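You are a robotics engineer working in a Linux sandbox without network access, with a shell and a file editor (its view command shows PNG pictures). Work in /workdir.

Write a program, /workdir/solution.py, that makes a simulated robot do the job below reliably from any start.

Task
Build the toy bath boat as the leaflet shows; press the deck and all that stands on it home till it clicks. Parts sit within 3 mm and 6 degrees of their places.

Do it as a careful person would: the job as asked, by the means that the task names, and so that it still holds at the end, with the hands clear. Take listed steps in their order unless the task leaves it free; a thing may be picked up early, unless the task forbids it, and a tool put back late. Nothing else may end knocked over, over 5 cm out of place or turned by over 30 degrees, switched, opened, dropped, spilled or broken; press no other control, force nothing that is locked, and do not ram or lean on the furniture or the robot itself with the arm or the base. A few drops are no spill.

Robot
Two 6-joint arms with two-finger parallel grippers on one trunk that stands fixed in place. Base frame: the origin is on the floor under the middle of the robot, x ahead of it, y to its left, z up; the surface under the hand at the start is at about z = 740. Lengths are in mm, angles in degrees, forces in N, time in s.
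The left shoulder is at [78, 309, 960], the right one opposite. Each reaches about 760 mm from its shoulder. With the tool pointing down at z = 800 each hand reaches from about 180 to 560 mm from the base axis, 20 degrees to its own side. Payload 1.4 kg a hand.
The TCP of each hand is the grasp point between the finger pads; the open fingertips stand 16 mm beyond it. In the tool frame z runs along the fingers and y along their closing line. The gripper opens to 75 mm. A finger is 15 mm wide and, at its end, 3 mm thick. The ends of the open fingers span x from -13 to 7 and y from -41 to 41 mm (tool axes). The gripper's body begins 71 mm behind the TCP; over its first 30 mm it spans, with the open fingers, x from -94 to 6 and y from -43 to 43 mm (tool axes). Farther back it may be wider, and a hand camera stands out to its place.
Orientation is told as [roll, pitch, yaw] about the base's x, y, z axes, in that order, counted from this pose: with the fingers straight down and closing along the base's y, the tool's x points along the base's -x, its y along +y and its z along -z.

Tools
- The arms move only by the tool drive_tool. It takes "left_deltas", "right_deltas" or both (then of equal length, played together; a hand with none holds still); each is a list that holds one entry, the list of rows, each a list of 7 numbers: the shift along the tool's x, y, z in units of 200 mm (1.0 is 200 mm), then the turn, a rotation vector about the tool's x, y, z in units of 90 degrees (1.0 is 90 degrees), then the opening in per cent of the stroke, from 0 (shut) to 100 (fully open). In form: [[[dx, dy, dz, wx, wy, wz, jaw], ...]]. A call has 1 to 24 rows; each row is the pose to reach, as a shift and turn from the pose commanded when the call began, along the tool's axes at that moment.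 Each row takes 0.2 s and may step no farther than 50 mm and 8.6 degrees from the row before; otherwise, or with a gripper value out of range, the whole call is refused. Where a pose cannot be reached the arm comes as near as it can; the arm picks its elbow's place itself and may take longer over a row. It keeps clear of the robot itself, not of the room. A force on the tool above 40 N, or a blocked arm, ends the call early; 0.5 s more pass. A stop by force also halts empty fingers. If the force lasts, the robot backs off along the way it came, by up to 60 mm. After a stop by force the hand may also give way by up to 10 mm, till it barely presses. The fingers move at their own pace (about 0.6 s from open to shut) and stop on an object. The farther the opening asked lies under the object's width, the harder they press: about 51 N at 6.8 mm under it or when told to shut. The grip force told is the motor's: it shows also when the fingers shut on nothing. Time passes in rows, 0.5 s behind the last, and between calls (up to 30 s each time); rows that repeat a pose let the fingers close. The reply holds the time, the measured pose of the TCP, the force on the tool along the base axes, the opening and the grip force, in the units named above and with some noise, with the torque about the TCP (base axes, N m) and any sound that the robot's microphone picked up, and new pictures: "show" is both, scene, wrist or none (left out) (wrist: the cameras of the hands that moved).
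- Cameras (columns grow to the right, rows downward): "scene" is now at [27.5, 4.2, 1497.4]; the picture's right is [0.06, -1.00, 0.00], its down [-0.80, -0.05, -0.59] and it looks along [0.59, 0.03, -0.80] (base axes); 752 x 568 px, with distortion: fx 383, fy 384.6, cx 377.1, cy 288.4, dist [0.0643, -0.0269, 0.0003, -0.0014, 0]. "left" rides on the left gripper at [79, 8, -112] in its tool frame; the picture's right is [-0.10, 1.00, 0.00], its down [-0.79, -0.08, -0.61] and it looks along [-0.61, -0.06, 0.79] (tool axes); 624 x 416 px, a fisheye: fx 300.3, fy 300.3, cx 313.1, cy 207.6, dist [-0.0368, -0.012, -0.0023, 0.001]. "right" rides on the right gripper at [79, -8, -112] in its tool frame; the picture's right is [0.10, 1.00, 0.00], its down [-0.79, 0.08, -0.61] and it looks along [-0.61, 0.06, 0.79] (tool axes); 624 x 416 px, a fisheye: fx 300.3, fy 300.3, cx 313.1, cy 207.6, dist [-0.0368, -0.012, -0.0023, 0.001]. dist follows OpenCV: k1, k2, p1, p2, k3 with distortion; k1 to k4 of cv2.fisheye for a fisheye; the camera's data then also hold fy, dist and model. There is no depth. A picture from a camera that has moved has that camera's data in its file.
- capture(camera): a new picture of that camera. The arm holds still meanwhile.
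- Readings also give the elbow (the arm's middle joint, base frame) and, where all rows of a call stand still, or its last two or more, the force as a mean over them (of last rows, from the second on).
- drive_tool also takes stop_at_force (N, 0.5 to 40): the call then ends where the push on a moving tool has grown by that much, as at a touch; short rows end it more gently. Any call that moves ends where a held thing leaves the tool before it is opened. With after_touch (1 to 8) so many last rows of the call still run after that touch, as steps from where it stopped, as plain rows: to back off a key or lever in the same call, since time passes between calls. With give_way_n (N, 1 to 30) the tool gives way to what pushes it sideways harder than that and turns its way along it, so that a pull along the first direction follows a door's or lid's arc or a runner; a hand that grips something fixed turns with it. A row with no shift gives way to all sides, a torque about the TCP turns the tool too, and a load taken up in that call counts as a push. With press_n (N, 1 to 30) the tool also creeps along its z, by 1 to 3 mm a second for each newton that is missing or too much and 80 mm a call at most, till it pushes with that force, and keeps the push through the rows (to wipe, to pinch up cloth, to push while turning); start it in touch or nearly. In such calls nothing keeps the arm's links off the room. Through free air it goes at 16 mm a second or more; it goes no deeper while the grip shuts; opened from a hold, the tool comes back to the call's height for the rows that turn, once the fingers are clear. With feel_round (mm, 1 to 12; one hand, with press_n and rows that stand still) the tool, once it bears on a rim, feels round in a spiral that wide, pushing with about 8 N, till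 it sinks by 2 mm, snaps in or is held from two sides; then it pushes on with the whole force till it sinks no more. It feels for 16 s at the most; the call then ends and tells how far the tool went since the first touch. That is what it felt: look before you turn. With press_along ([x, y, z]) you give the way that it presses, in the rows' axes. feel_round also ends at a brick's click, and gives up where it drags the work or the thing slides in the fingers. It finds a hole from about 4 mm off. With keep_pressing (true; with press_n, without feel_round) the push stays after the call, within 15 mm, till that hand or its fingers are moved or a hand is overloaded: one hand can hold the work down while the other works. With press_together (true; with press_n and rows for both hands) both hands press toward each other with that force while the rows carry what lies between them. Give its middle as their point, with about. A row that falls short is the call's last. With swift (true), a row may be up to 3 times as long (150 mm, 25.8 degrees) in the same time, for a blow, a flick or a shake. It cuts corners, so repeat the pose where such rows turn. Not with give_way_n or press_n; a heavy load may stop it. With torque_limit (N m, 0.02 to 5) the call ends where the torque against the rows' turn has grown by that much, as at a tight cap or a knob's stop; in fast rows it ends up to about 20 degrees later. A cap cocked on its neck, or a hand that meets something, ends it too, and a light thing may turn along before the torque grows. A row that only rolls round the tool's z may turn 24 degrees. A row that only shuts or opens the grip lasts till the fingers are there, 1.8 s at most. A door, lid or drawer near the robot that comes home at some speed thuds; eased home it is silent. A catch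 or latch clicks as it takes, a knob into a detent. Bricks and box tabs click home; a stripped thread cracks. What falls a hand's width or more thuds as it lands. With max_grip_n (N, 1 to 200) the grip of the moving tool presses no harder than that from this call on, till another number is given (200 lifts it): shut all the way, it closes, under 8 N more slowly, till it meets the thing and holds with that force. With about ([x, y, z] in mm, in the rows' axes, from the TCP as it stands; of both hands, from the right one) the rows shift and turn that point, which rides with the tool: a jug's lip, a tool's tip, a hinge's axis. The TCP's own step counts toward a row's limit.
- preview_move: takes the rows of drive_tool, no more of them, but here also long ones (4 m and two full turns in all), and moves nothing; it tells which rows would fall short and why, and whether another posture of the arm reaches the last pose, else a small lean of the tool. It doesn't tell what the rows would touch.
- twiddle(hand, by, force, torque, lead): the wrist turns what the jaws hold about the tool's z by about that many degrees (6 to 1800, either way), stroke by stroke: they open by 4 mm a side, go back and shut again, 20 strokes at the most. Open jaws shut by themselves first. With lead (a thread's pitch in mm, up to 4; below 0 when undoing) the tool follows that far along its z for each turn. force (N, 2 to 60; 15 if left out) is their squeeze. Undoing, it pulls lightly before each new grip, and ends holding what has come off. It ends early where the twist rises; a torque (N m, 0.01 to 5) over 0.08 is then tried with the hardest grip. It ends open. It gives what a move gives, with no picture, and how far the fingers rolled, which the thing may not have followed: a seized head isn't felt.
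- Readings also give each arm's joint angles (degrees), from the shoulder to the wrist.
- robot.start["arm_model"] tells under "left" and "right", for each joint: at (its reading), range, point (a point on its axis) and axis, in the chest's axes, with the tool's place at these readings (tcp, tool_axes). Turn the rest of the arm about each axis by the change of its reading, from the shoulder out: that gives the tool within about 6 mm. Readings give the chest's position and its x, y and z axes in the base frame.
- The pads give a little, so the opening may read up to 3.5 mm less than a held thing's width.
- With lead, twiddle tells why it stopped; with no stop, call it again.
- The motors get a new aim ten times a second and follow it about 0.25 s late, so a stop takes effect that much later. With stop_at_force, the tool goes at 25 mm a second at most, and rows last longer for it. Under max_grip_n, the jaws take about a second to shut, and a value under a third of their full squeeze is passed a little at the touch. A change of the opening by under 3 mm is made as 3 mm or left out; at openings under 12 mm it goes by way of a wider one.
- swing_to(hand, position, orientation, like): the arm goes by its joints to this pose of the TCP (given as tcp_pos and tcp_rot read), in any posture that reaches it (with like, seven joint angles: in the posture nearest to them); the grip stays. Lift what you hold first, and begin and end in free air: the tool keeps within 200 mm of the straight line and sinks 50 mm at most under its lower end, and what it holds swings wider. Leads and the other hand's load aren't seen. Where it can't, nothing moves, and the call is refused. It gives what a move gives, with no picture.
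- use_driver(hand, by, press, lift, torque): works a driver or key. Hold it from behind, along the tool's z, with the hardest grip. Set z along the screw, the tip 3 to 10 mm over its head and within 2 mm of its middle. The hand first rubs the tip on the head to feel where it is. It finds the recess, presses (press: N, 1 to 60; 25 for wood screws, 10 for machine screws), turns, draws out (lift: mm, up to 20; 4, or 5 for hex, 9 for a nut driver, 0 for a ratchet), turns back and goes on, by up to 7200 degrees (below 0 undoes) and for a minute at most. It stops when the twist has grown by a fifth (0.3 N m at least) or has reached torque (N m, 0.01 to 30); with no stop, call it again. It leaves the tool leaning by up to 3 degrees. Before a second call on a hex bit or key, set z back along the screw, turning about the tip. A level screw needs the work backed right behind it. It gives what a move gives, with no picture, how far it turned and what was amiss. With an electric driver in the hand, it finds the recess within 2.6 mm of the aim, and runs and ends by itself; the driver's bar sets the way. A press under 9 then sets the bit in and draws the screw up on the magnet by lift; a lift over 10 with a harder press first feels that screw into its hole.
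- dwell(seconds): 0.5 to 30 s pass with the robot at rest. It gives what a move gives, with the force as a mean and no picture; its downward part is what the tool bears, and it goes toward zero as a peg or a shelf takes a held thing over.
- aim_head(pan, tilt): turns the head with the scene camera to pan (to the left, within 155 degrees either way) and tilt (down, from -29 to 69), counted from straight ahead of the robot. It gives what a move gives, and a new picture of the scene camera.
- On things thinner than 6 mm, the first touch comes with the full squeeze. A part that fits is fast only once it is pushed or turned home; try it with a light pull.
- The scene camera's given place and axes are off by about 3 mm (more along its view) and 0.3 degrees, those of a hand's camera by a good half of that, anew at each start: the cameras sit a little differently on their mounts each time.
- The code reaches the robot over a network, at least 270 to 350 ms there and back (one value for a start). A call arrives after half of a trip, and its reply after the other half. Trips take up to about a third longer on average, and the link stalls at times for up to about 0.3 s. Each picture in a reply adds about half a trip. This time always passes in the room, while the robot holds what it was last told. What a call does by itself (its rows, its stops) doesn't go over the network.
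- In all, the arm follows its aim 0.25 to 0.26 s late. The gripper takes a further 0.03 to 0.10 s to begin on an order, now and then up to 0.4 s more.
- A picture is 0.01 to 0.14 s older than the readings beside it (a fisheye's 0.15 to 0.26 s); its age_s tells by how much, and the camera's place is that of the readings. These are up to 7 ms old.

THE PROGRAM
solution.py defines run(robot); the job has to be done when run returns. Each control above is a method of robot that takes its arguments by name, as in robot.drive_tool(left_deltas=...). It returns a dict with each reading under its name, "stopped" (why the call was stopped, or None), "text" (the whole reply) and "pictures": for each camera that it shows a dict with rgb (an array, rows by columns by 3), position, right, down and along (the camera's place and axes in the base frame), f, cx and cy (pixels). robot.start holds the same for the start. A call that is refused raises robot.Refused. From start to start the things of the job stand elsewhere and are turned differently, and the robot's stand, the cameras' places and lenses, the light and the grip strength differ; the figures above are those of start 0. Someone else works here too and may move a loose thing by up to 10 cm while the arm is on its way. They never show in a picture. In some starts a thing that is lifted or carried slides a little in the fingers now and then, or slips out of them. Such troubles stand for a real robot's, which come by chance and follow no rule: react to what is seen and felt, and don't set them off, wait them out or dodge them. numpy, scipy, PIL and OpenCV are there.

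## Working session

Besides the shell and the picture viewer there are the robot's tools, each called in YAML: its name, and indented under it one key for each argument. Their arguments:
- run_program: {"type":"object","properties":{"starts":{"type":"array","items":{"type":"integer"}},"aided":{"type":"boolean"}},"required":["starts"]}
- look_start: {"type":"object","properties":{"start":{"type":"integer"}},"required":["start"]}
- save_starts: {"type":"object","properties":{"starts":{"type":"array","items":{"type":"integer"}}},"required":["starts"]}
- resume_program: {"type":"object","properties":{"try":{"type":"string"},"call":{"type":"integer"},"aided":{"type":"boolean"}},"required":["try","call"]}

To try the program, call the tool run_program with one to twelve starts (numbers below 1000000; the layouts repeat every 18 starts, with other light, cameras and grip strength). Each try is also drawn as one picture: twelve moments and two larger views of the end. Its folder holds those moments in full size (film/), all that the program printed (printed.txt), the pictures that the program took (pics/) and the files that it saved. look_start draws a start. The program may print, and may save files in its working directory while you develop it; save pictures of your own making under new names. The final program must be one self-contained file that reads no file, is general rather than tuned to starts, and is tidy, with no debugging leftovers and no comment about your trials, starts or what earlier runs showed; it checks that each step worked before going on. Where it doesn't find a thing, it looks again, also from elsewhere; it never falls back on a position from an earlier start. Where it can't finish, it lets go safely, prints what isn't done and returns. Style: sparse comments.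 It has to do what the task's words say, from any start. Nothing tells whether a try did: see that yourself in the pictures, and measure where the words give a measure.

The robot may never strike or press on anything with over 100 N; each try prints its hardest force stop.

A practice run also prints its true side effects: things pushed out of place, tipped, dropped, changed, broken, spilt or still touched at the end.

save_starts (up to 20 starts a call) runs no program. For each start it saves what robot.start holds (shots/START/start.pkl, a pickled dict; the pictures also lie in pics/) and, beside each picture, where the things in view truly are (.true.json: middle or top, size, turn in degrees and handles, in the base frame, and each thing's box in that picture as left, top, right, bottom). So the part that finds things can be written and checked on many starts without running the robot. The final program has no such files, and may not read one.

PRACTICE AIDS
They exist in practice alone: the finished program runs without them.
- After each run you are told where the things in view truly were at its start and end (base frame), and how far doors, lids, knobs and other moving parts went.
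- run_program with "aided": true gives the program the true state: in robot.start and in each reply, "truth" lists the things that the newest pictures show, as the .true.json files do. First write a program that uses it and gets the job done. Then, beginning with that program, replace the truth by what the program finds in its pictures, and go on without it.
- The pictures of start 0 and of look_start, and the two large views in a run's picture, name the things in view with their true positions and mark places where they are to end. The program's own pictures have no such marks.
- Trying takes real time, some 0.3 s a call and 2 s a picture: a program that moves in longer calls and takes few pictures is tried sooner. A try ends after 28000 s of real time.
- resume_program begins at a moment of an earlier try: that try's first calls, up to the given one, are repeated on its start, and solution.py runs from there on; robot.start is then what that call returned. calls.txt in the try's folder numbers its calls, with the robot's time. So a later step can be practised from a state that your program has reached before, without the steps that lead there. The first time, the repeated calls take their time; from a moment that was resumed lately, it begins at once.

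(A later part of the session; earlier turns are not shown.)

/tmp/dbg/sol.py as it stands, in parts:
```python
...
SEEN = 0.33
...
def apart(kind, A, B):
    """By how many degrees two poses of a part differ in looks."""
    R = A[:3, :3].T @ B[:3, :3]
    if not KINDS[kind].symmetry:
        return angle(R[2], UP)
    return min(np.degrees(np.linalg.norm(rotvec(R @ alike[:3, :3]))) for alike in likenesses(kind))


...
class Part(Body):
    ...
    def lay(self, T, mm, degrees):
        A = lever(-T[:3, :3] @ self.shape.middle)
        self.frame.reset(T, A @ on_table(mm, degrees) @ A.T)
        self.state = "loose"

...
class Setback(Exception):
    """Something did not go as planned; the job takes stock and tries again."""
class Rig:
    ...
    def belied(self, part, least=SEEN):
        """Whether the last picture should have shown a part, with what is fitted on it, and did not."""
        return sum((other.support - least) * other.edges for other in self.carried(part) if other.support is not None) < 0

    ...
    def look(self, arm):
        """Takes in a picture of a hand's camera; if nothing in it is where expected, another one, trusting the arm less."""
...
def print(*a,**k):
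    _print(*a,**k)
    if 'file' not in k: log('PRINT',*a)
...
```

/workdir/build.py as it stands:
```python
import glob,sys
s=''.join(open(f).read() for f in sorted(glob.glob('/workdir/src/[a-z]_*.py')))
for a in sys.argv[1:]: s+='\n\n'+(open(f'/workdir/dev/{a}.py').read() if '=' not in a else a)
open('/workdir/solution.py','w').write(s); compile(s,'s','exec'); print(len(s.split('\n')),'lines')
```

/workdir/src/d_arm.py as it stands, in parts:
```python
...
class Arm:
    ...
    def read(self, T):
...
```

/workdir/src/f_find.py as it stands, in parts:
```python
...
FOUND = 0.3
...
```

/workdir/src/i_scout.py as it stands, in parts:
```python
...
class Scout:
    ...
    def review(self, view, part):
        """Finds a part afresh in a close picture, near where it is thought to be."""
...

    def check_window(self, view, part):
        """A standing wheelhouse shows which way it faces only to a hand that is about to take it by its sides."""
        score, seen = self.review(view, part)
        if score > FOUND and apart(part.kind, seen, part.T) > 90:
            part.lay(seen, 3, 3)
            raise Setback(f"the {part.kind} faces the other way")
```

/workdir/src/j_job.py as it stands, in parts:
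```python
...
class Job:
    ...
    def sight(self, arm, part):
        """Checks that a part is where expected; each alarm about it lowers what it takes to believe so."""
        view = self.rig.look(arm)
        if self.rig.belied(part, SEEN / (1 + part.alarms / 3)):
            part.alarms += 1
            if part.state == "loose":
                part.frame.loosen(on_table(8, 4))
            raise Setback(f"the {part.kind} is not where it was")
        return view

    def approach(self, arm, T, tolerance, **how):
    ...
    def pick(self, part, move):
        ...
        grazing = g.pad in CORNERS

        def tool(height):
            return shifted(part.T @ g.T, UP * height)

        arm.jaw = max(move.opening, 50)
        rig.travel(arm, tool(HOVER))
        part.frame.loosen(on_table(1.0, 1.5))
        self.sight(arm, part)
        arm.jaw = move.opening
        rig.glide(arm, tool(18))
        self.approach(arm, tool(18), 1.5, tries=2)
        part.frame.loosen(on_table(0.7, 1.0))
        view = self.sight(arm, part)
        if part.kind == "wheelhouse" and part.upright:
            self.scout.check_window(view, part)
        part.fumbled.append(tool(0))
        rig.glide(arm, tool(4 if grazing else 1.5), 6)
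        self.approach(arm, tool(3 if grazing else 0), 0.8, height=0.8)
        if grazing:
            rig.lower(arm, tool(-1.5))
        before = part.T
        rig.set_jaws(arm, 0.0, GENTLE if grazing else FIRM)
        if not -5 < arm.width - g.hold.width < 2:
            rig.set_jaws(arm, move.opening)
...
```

View /tmp/b.png

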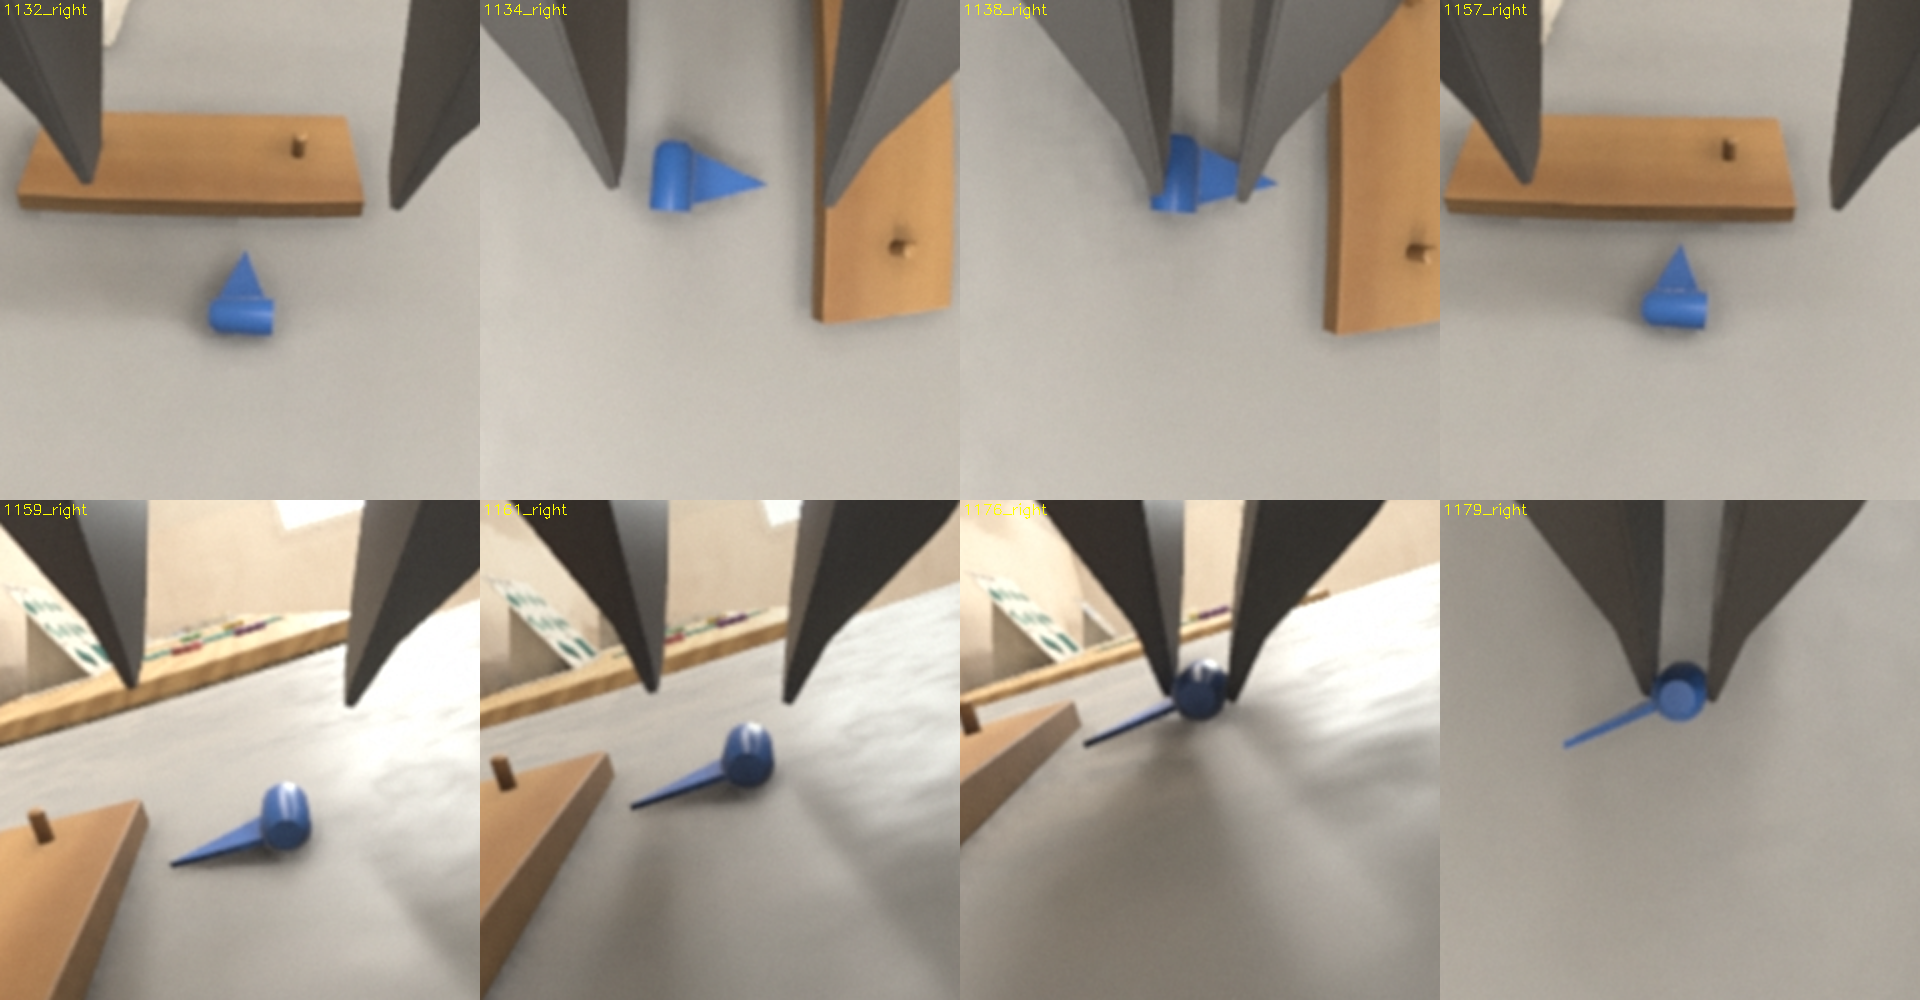

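View /tmp/c.png

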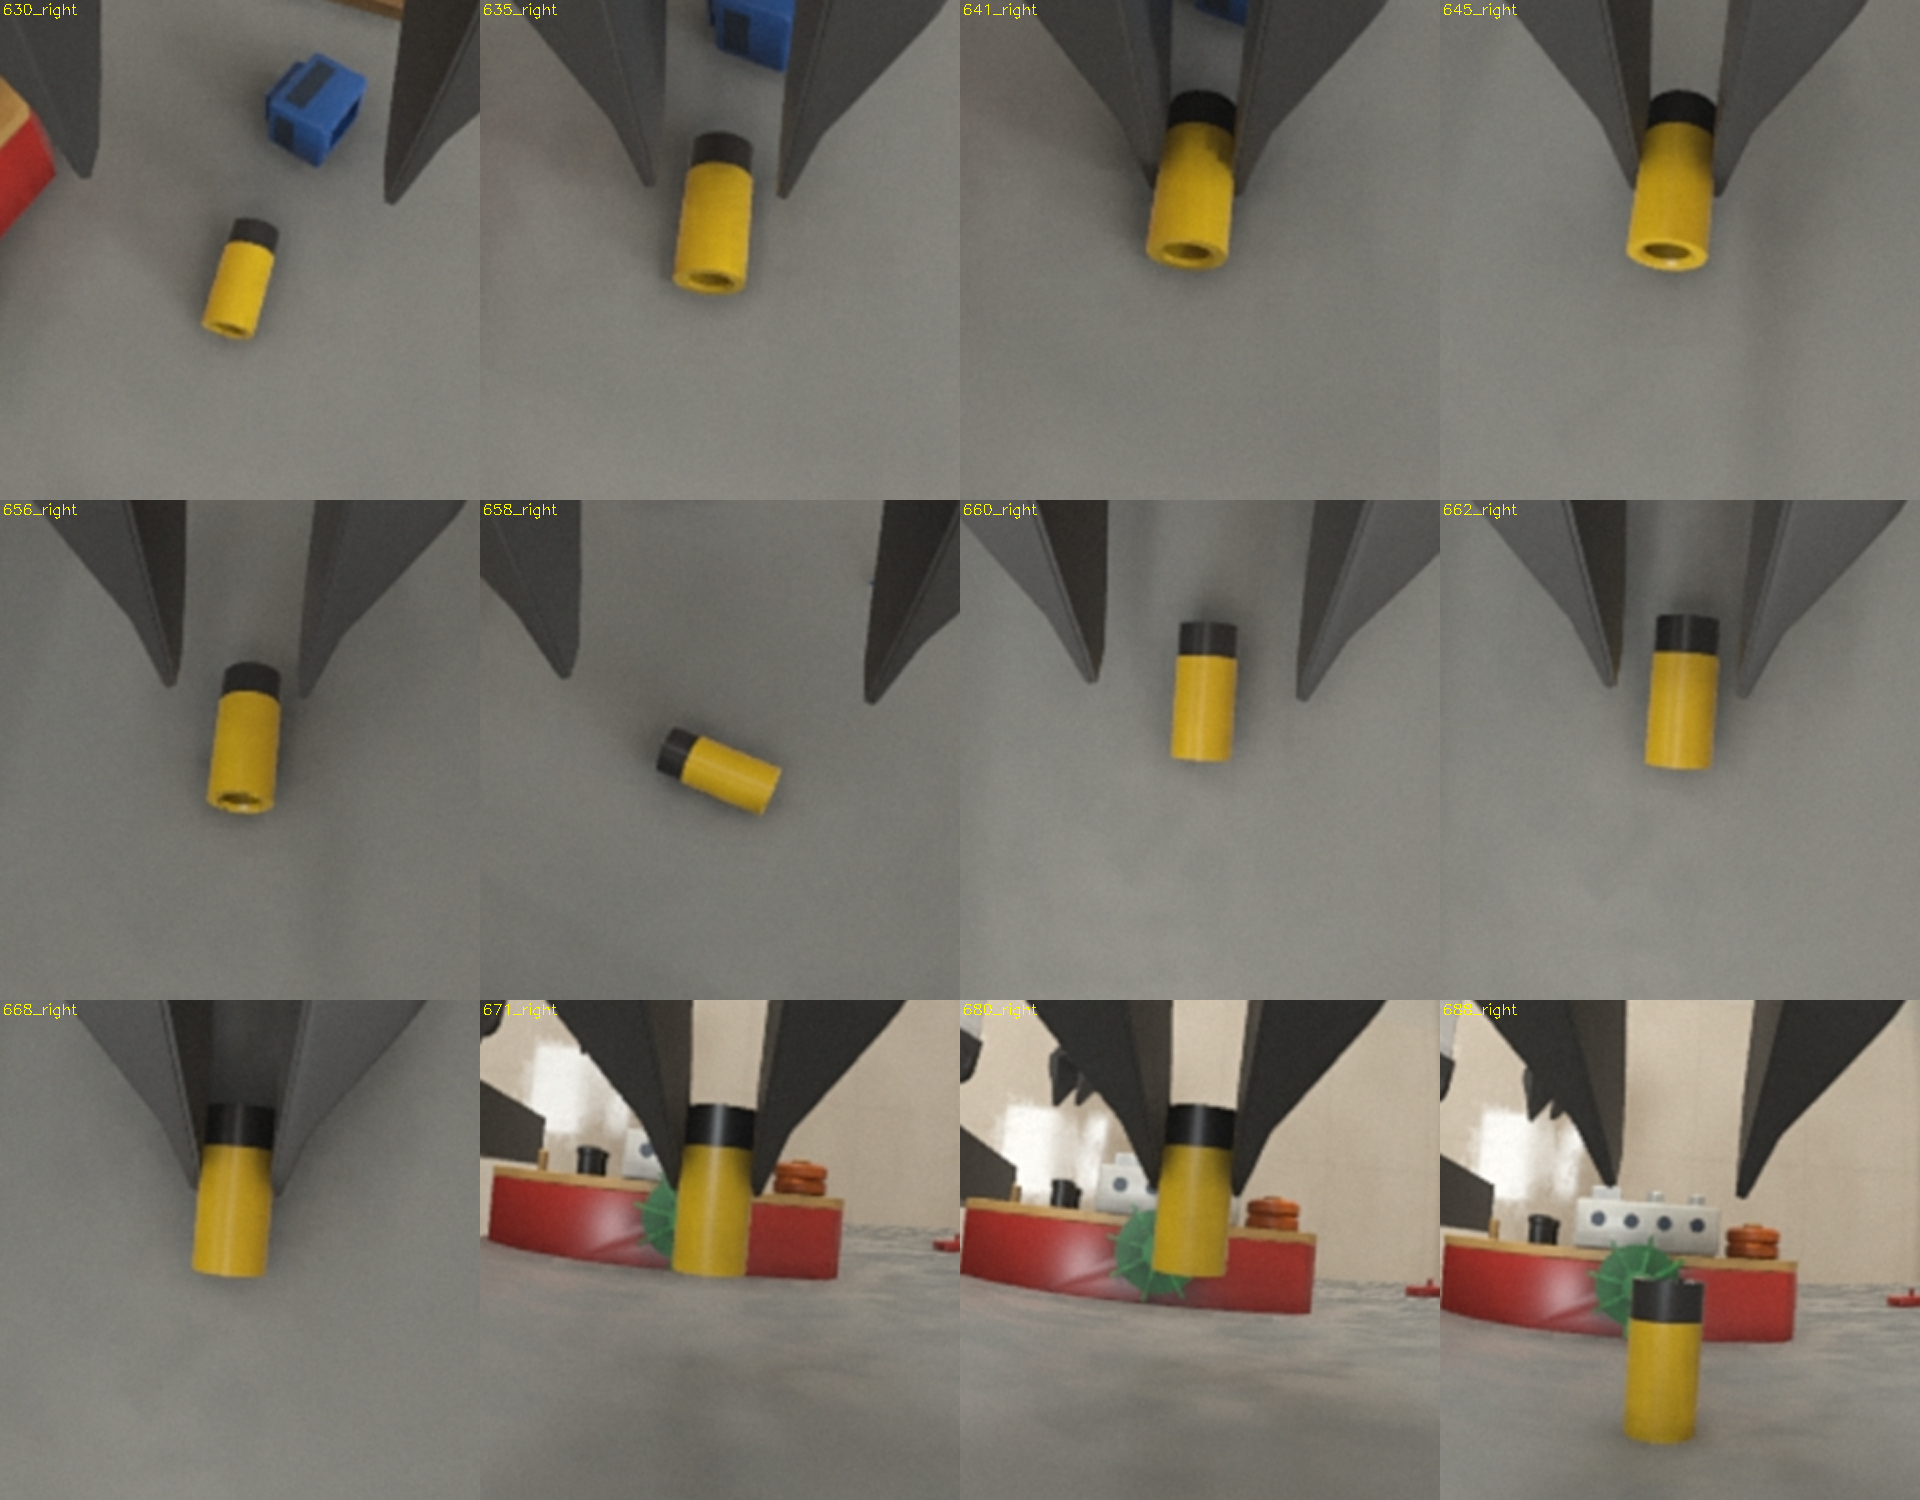

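```bash
cd /workdir; python - <<'E'
def sub(f,a,b):
    s=open(f).read(); assert s.count(a)==1,(f,a,s.count(a)); open(f,'w').write(s.replace(a,b))
sub('src/i_scout.py','''
    def check_window(self, view, part):
        """A standing wheelhouse shows which way it faces only to a hand that is about to take it by its sides."""
        score, seen = self.review(view, part)
        if score > FOUND and apart(part.kind, seen, part.T) > 90:
            part.lay(seen, 3, 3)
            raise Setback(f"the {part.kind} faces the other way")
''','')
sub('src/j_job.py','''        view = self.sight(arm, part)
        if part.kind == "wheelhouse" and part.upright:
            self.scout.check_window(view, part)
''','''        self.sight(arm, part)
''')
sub('src/j_job.py','''        view = self.rig.look(arm)
        if self.rig.belied(part, SEEN''','''        self.rig.look(arm)
        if self.rig.belied(part, SEEN''')
sub('src/j_job.py','''            raise Setback(f"the {part.kind} is not where it was")
        return view
''','''            raise Setback(f"the {part.kind} is not where it was")
''')
E
grep -n "check_window\|= self.sight" -r src dev/spy.py; cat src/d_arm.py
```

```text
# ---------------------------------------------------------------- the arms

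OPEN, FIRM, GENTLE = 75.0, 200.0, 12.0
JOINT_LOW = np.array([-148.0, -88, 24, -88, 2, -118])
JOINT_HIGH = np.array([173.0, 118, 175, 88, 178, 118])
JOINT_ZERO = np.array([0.0, 0, 90, 0, 90, 0])
LINKS = np.array([[20, 0, 0], [0, 0, 264], [245, 0, 60], [74, 0, 0], [35, 0, 0], [131.3, 0, -44]])
LINK_RADIUS, WRIST_MOTOR = 42.0, 72.0
FLANGE = np.array([[0.0, 0, 1], [0, 1, 0], [-1, 0, 0]])
STIFFNESS = np.radians([80.0, 80, 80, 10, 10, 10]) * 1000
LINK_KG = np.array([1.5, 1.0, 0.4, 0.4, 0.7])
ERROR_SIGMAS = np.r_[0.5, 1.0, 0.6, 3.5, 1.0, 3.5, 0.01, 0.05, 0.1, 0.4, 0.4, 0.2, [0.2] * 6, [4.0] * 3, 0.3, 1.0, [0.7] * 2]
# The readings make up for most of the shift that comes with a tilt of the wrist; mm for each degree.
MADE_UP = np.outer([3.9, 0, -0.6, 0, 0, 0], np.eye(6)[3])
ERROR_REST = spread(0.4, 0.4, 0.4, 0.1, 0.1, 0.12)
PLATFORM_FRONT, PLATFORM_TOP = 154.0, 893.0
HAND_CORNERS = np.r_[box(78, 96, -23, 23, -138, -112), box(-97, 6, -44, 44, -86, -60), box(-77, -10, -33, 33, -212, -210)[:4], [(0, 0, FINGERTIP)]]


def platform_gap(T):
    """How far the hand, at one or many poses, keeps from the platform that the arms stand on."""
    X = T[..., :3, :3] @ HAND_CORNERS.T + T[..., :3, 3:]
    return np.maximum(X[..., 0, :] - PLATFORM_FRONT, X[..., 2, :] - PLATFORM_TOP).min(-1)


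class Arm:
    """Kinematics of one arm, and a linear model of how its true pose differs from the one it reads."""

    def __init__(self, name, belief):
        self.name, self.side, self.belief = name, 1 if name == "left" else -1, belief
        self.foot = np.array([60.0, 300.0 * self.side, 960.0])
        self.signs = np.array([-self.side, 1, 1, 1, self.side, -self.side])
        self.rest = belief.grow(ERROR_REST)
        slots = slice(self.rest.start, belief.grow(np.diag(ERROR_SIGMAS ** 2)).stop)
        self.hand = Frame(np.eye(4), None, belief, slots)
        self.mount = Frame(np.eye(4), self.hand, belief, belief.grow(spread(1.5, 1.0, 1.6, 0.15, 0.15, 0.15)))
        self.q = self.angles = self.reading = self.aim = self.width = self.force = self.load = None
        self.jaw, self.squeeze, self.parked, self.adrift = OPEN, FIRM, False, False

    def skeleton(self, q):
        """Axes and places of the joints, and the tool's pose."""
        R, p, axes, places = np.eye(3), self.foot, [], []
        for axis, sign, degrees, link in zip("zyyyzx", self.signs, q - JOINT_ZERO, LINKS):
            axes.append(sign * R[:, "xyz".index(axis)])
            places.append(p)
            R = R @ rot(axis, sign * degrees)
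            p = p + R @ link
        return np.array(axes), np.array(places), pose(p, R @ FLANGE)

    def forward(self, q):
        return self.skeleton(q)[2]

    def joints(self, T, least_elbow=14.0):
        """Joint angles for one or many tool poses; the elbow comes out at its least where the pose is too far."""
        R = T[..., :3, :3]
        wrist = T[..., :3, 3] - 44 * R[..., 0] - 166.3 * R[..., 2] - self.foot
        pan = np.arctan2(wrist[..., 1], wrist[..., 0])
        c, s = np.cos(pan)[..., None], np.sin(pan)[..., None]
        out, side = c * R[..., 0, :] + s * R[..., 1, :], c * R[..., 1, :] - s * R[..., 0, :]
        pitch = np.arctan2(-R[..., 2, 2], out[..., 2])
        r = np.hypot(wrist[..., 0], wrist[..., 1]) - 20 - 74 * np.cos(pitch)
        z = wrist[..., 2] + 74 * np.sin(pitch)
        upper, lower = 264.0, np.hypot(245, 60)
        bend = np.arccos(np.clip((r * r + z * z - upper ** 2 - lower ** 2) / (2 * upper * lower), -1, 1))
        bend = np.maximum(bend, np.radians(least_elbow) - np.arctan2(60, 245))
        shoulder = np.arctan2(r, z) - np.arctan2(lower * np.sin(bend), upper + lower * np.cos(bend))
        elbow = bend + np.arctan2(60, 245) - np.pi / 2
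        q = np.stack([pan, shoulder, elbow, pitch - shoulder - elbow, np.arcsin(np.clip(side[..., 2], -1, 1)),
                      np.arctan2(side[..., 0], side[..., 1])], -1)
        return wrap(np.degrees(q)) * self.signs + JOINT_ZERO

    def nearest(self, T):
        """Joint angles within the limits that come near a pose."""
        return np.clip(self.joints(T, JOINT_LOW[2] + 1), JOINT_LOW + 1, JOINT_HIGH - 1)

    def strain(self, T, margin=1.0):
        """What poses cost for lying near the joints' limits or close to the robot; infinite beyond them."""
        q = self.joints(T)
        room = np.minimum(q - JOINT_LOW, JOINT_HIGH - q)
        cost = (np.maximum(1 - room / [30, 20, 55, 20, 30, 25], 0) ** 2 * 3).sum(-1)
        wrist = T[..., :3, 3] - 44 * T[..., :3, 0] - 166 * T[..., :3, 2]
        cramped = (np.linalg.norm((wrist - self.foot)[..., :2], axis=-1) < 150) | (wrist[..., 0] < 130) | (platform_gap(T) < 22)
        motor = wrist[..., 2] + WRIST_MOTOR * np.sin(np.radians(q[..., 1:4].sum(-1)))
        return np.where((room.min(-1) > margin) & ~cramped & (motor > TABLE + LINK_RADIUS + 5), cost, np.inf)

    def pushing(self, T, force):
        """The pose to command so that the tool, held up at T, pushes with this force."""
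        q = self.joints(T)
        return self.forward(q + np.degrees(self.jacobian(q)[:3].T @ force) / STIFFNESS)

    def shape(self, width=None, camera=True):
        return gripper(round(2 * (self.width if width is None else width)) / 2, self.side, camera=camera)

    def forearm(self, T):
        """Points along the middle of the links between elbow and hand, and of the motor that stands out from the wrist."""
        axes, places, _ = self.skeleton(self.nearest(T))
        links = [np.linspace(a, b, n) for a, b, n in zip(places[2:], places[3:], (10, 4, 3))]
        return np.concatenate(links + [np.linspace(places[4], places[4] + WRIST_MOTOR * self.side * axes[4], 4)])

    def jacobian(self, q):
        axes, places, T = self.skeleton(q)
        return np.radians(np.r_[np.cross(axes, T[:3, 3] - places).T, axes.T])

    def error_terms(self, q):
        axes, places, T = self.skeleton(q)
        J = self.jacobian(q)
        centres = np.array([places[1:3].mean(0), places[2:4].mean(0), places[4], places[5], apply(T, [-34, 0, -80])])
        sag = np.array([axes[j] @ np.cross(LINK_KG[max(j - 1, 0):] @ (centres[max(j - 1, 0):] - places[j]), -UP) for j in range(6)]) / 102
        lean = np.radians(np.r_[np.cross(np.eye(3), T[:3, 3] - self.foot).T, np.eye(3)])[:, :2]
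        lengths = np.r_[unit(np.diff(places[1:4], axis=0)).T, np.zeros((3, 2))]
        return np.c_[np.eye(6), J + MADE_UP, J * sag, J * np.radians(q - [0, 30, 100, 40, 90, 0]), np.eye(6)[:, :3], lean, lengths]

    def offsets(self, q):
        """How far the joints truly lie off these readings; this grows fast as the arm stretches."""
        return np.linalg.solve(self.jacobian(q), self.error_terms(q) @ self.belief.x[self.hand.slots])

    def read(self, T):
        q = self.nearest(T)
        if self.q is not None:
            keep = np.exp(-np.abs(q - self.q).max() / 60 - 0.002)
            self.belief.fade(self.rest, keep, (1 - keep ** 2) * ERROR_REST)
        self.q, self.reading, self.hand.gain = q, T, self.error_terms(q)
        true = T @ inv(self.forward(q)) @ self.forward(q + self.offsets(q))
        self.hand.base = nudge(true, -self.hand.gain @ self.belief.x[self.hand.slots])

    def solve(self, T):
        """The readings with which the tool truly is at T or as near as it safely gets, and the miss in mm."""
        reading = T
        for _ in range(10):
            q = self.nearest(reading)
            while abs((offsets := self.offsets(q))[2]) > 21 and q[2] < 70:
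                q += [0, -1, 2, -1, 0, 0]
            miss = gap(T, self.forward(q + offsets))
            reading = nudge(self.forward(q), miss)
            if np.linalg.norm(miss[:3]) < 0.1:
                break
        return q, np.linalg.norm(miss[:3]) + 100 * np.linalg.norm(miss[3:])

    def as_read(self, T):
        return self.forward(self.solve(T)[0])

    def reaches(self, *poses):
        return all(miss < 1 and np.isfinite(self.strain(self.forward(q), 0)) for q, miss in map(self.solve, poses))


def reading_pose(reply, hand):
    R = Rotation.from_euler("xyz", reply[hand + "_tcp_rot"], degrees=True).as_matrix()
    return pose(reply[hand + "_tcp_pos"], R @ TOOL_DOWN)
```

```bash
cd /workdir; python build.py; cp solution.py dev/sol_035.py; python -c "import solution; print('ok')"; python -m pyflakes solution.py 2>&1 | head; diff dev/sol_034.py solution.py
```

```text
2109 lines
ok
python3.13: No module named pyflakes
1809,1815d1808
<     def check_window(self, view, part):
<         """A standing wheelhouse shows which way it faces only to a hand that is about to take it by its sides."""
<         score, seen = self.review(view, part)
<         if score > FOUND and apart(part.kind, seen, part.T) > 90:
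<             part.lay(seen, 3, 3)
<             raise Setback(f"the {part.kind} faces the other way")
< 
1862c1855
<         view = self.rig.look(arm)
---
>         self.rig.look(arm)
1868d1860
<         return view
1889,1891c1881
<         view = self.sight(arm, part)
<         if part.kind == "wheelhouse" and part.upright:
<             self.scout.check_window(view, part)
---
>         self.sight(arm, part)
```

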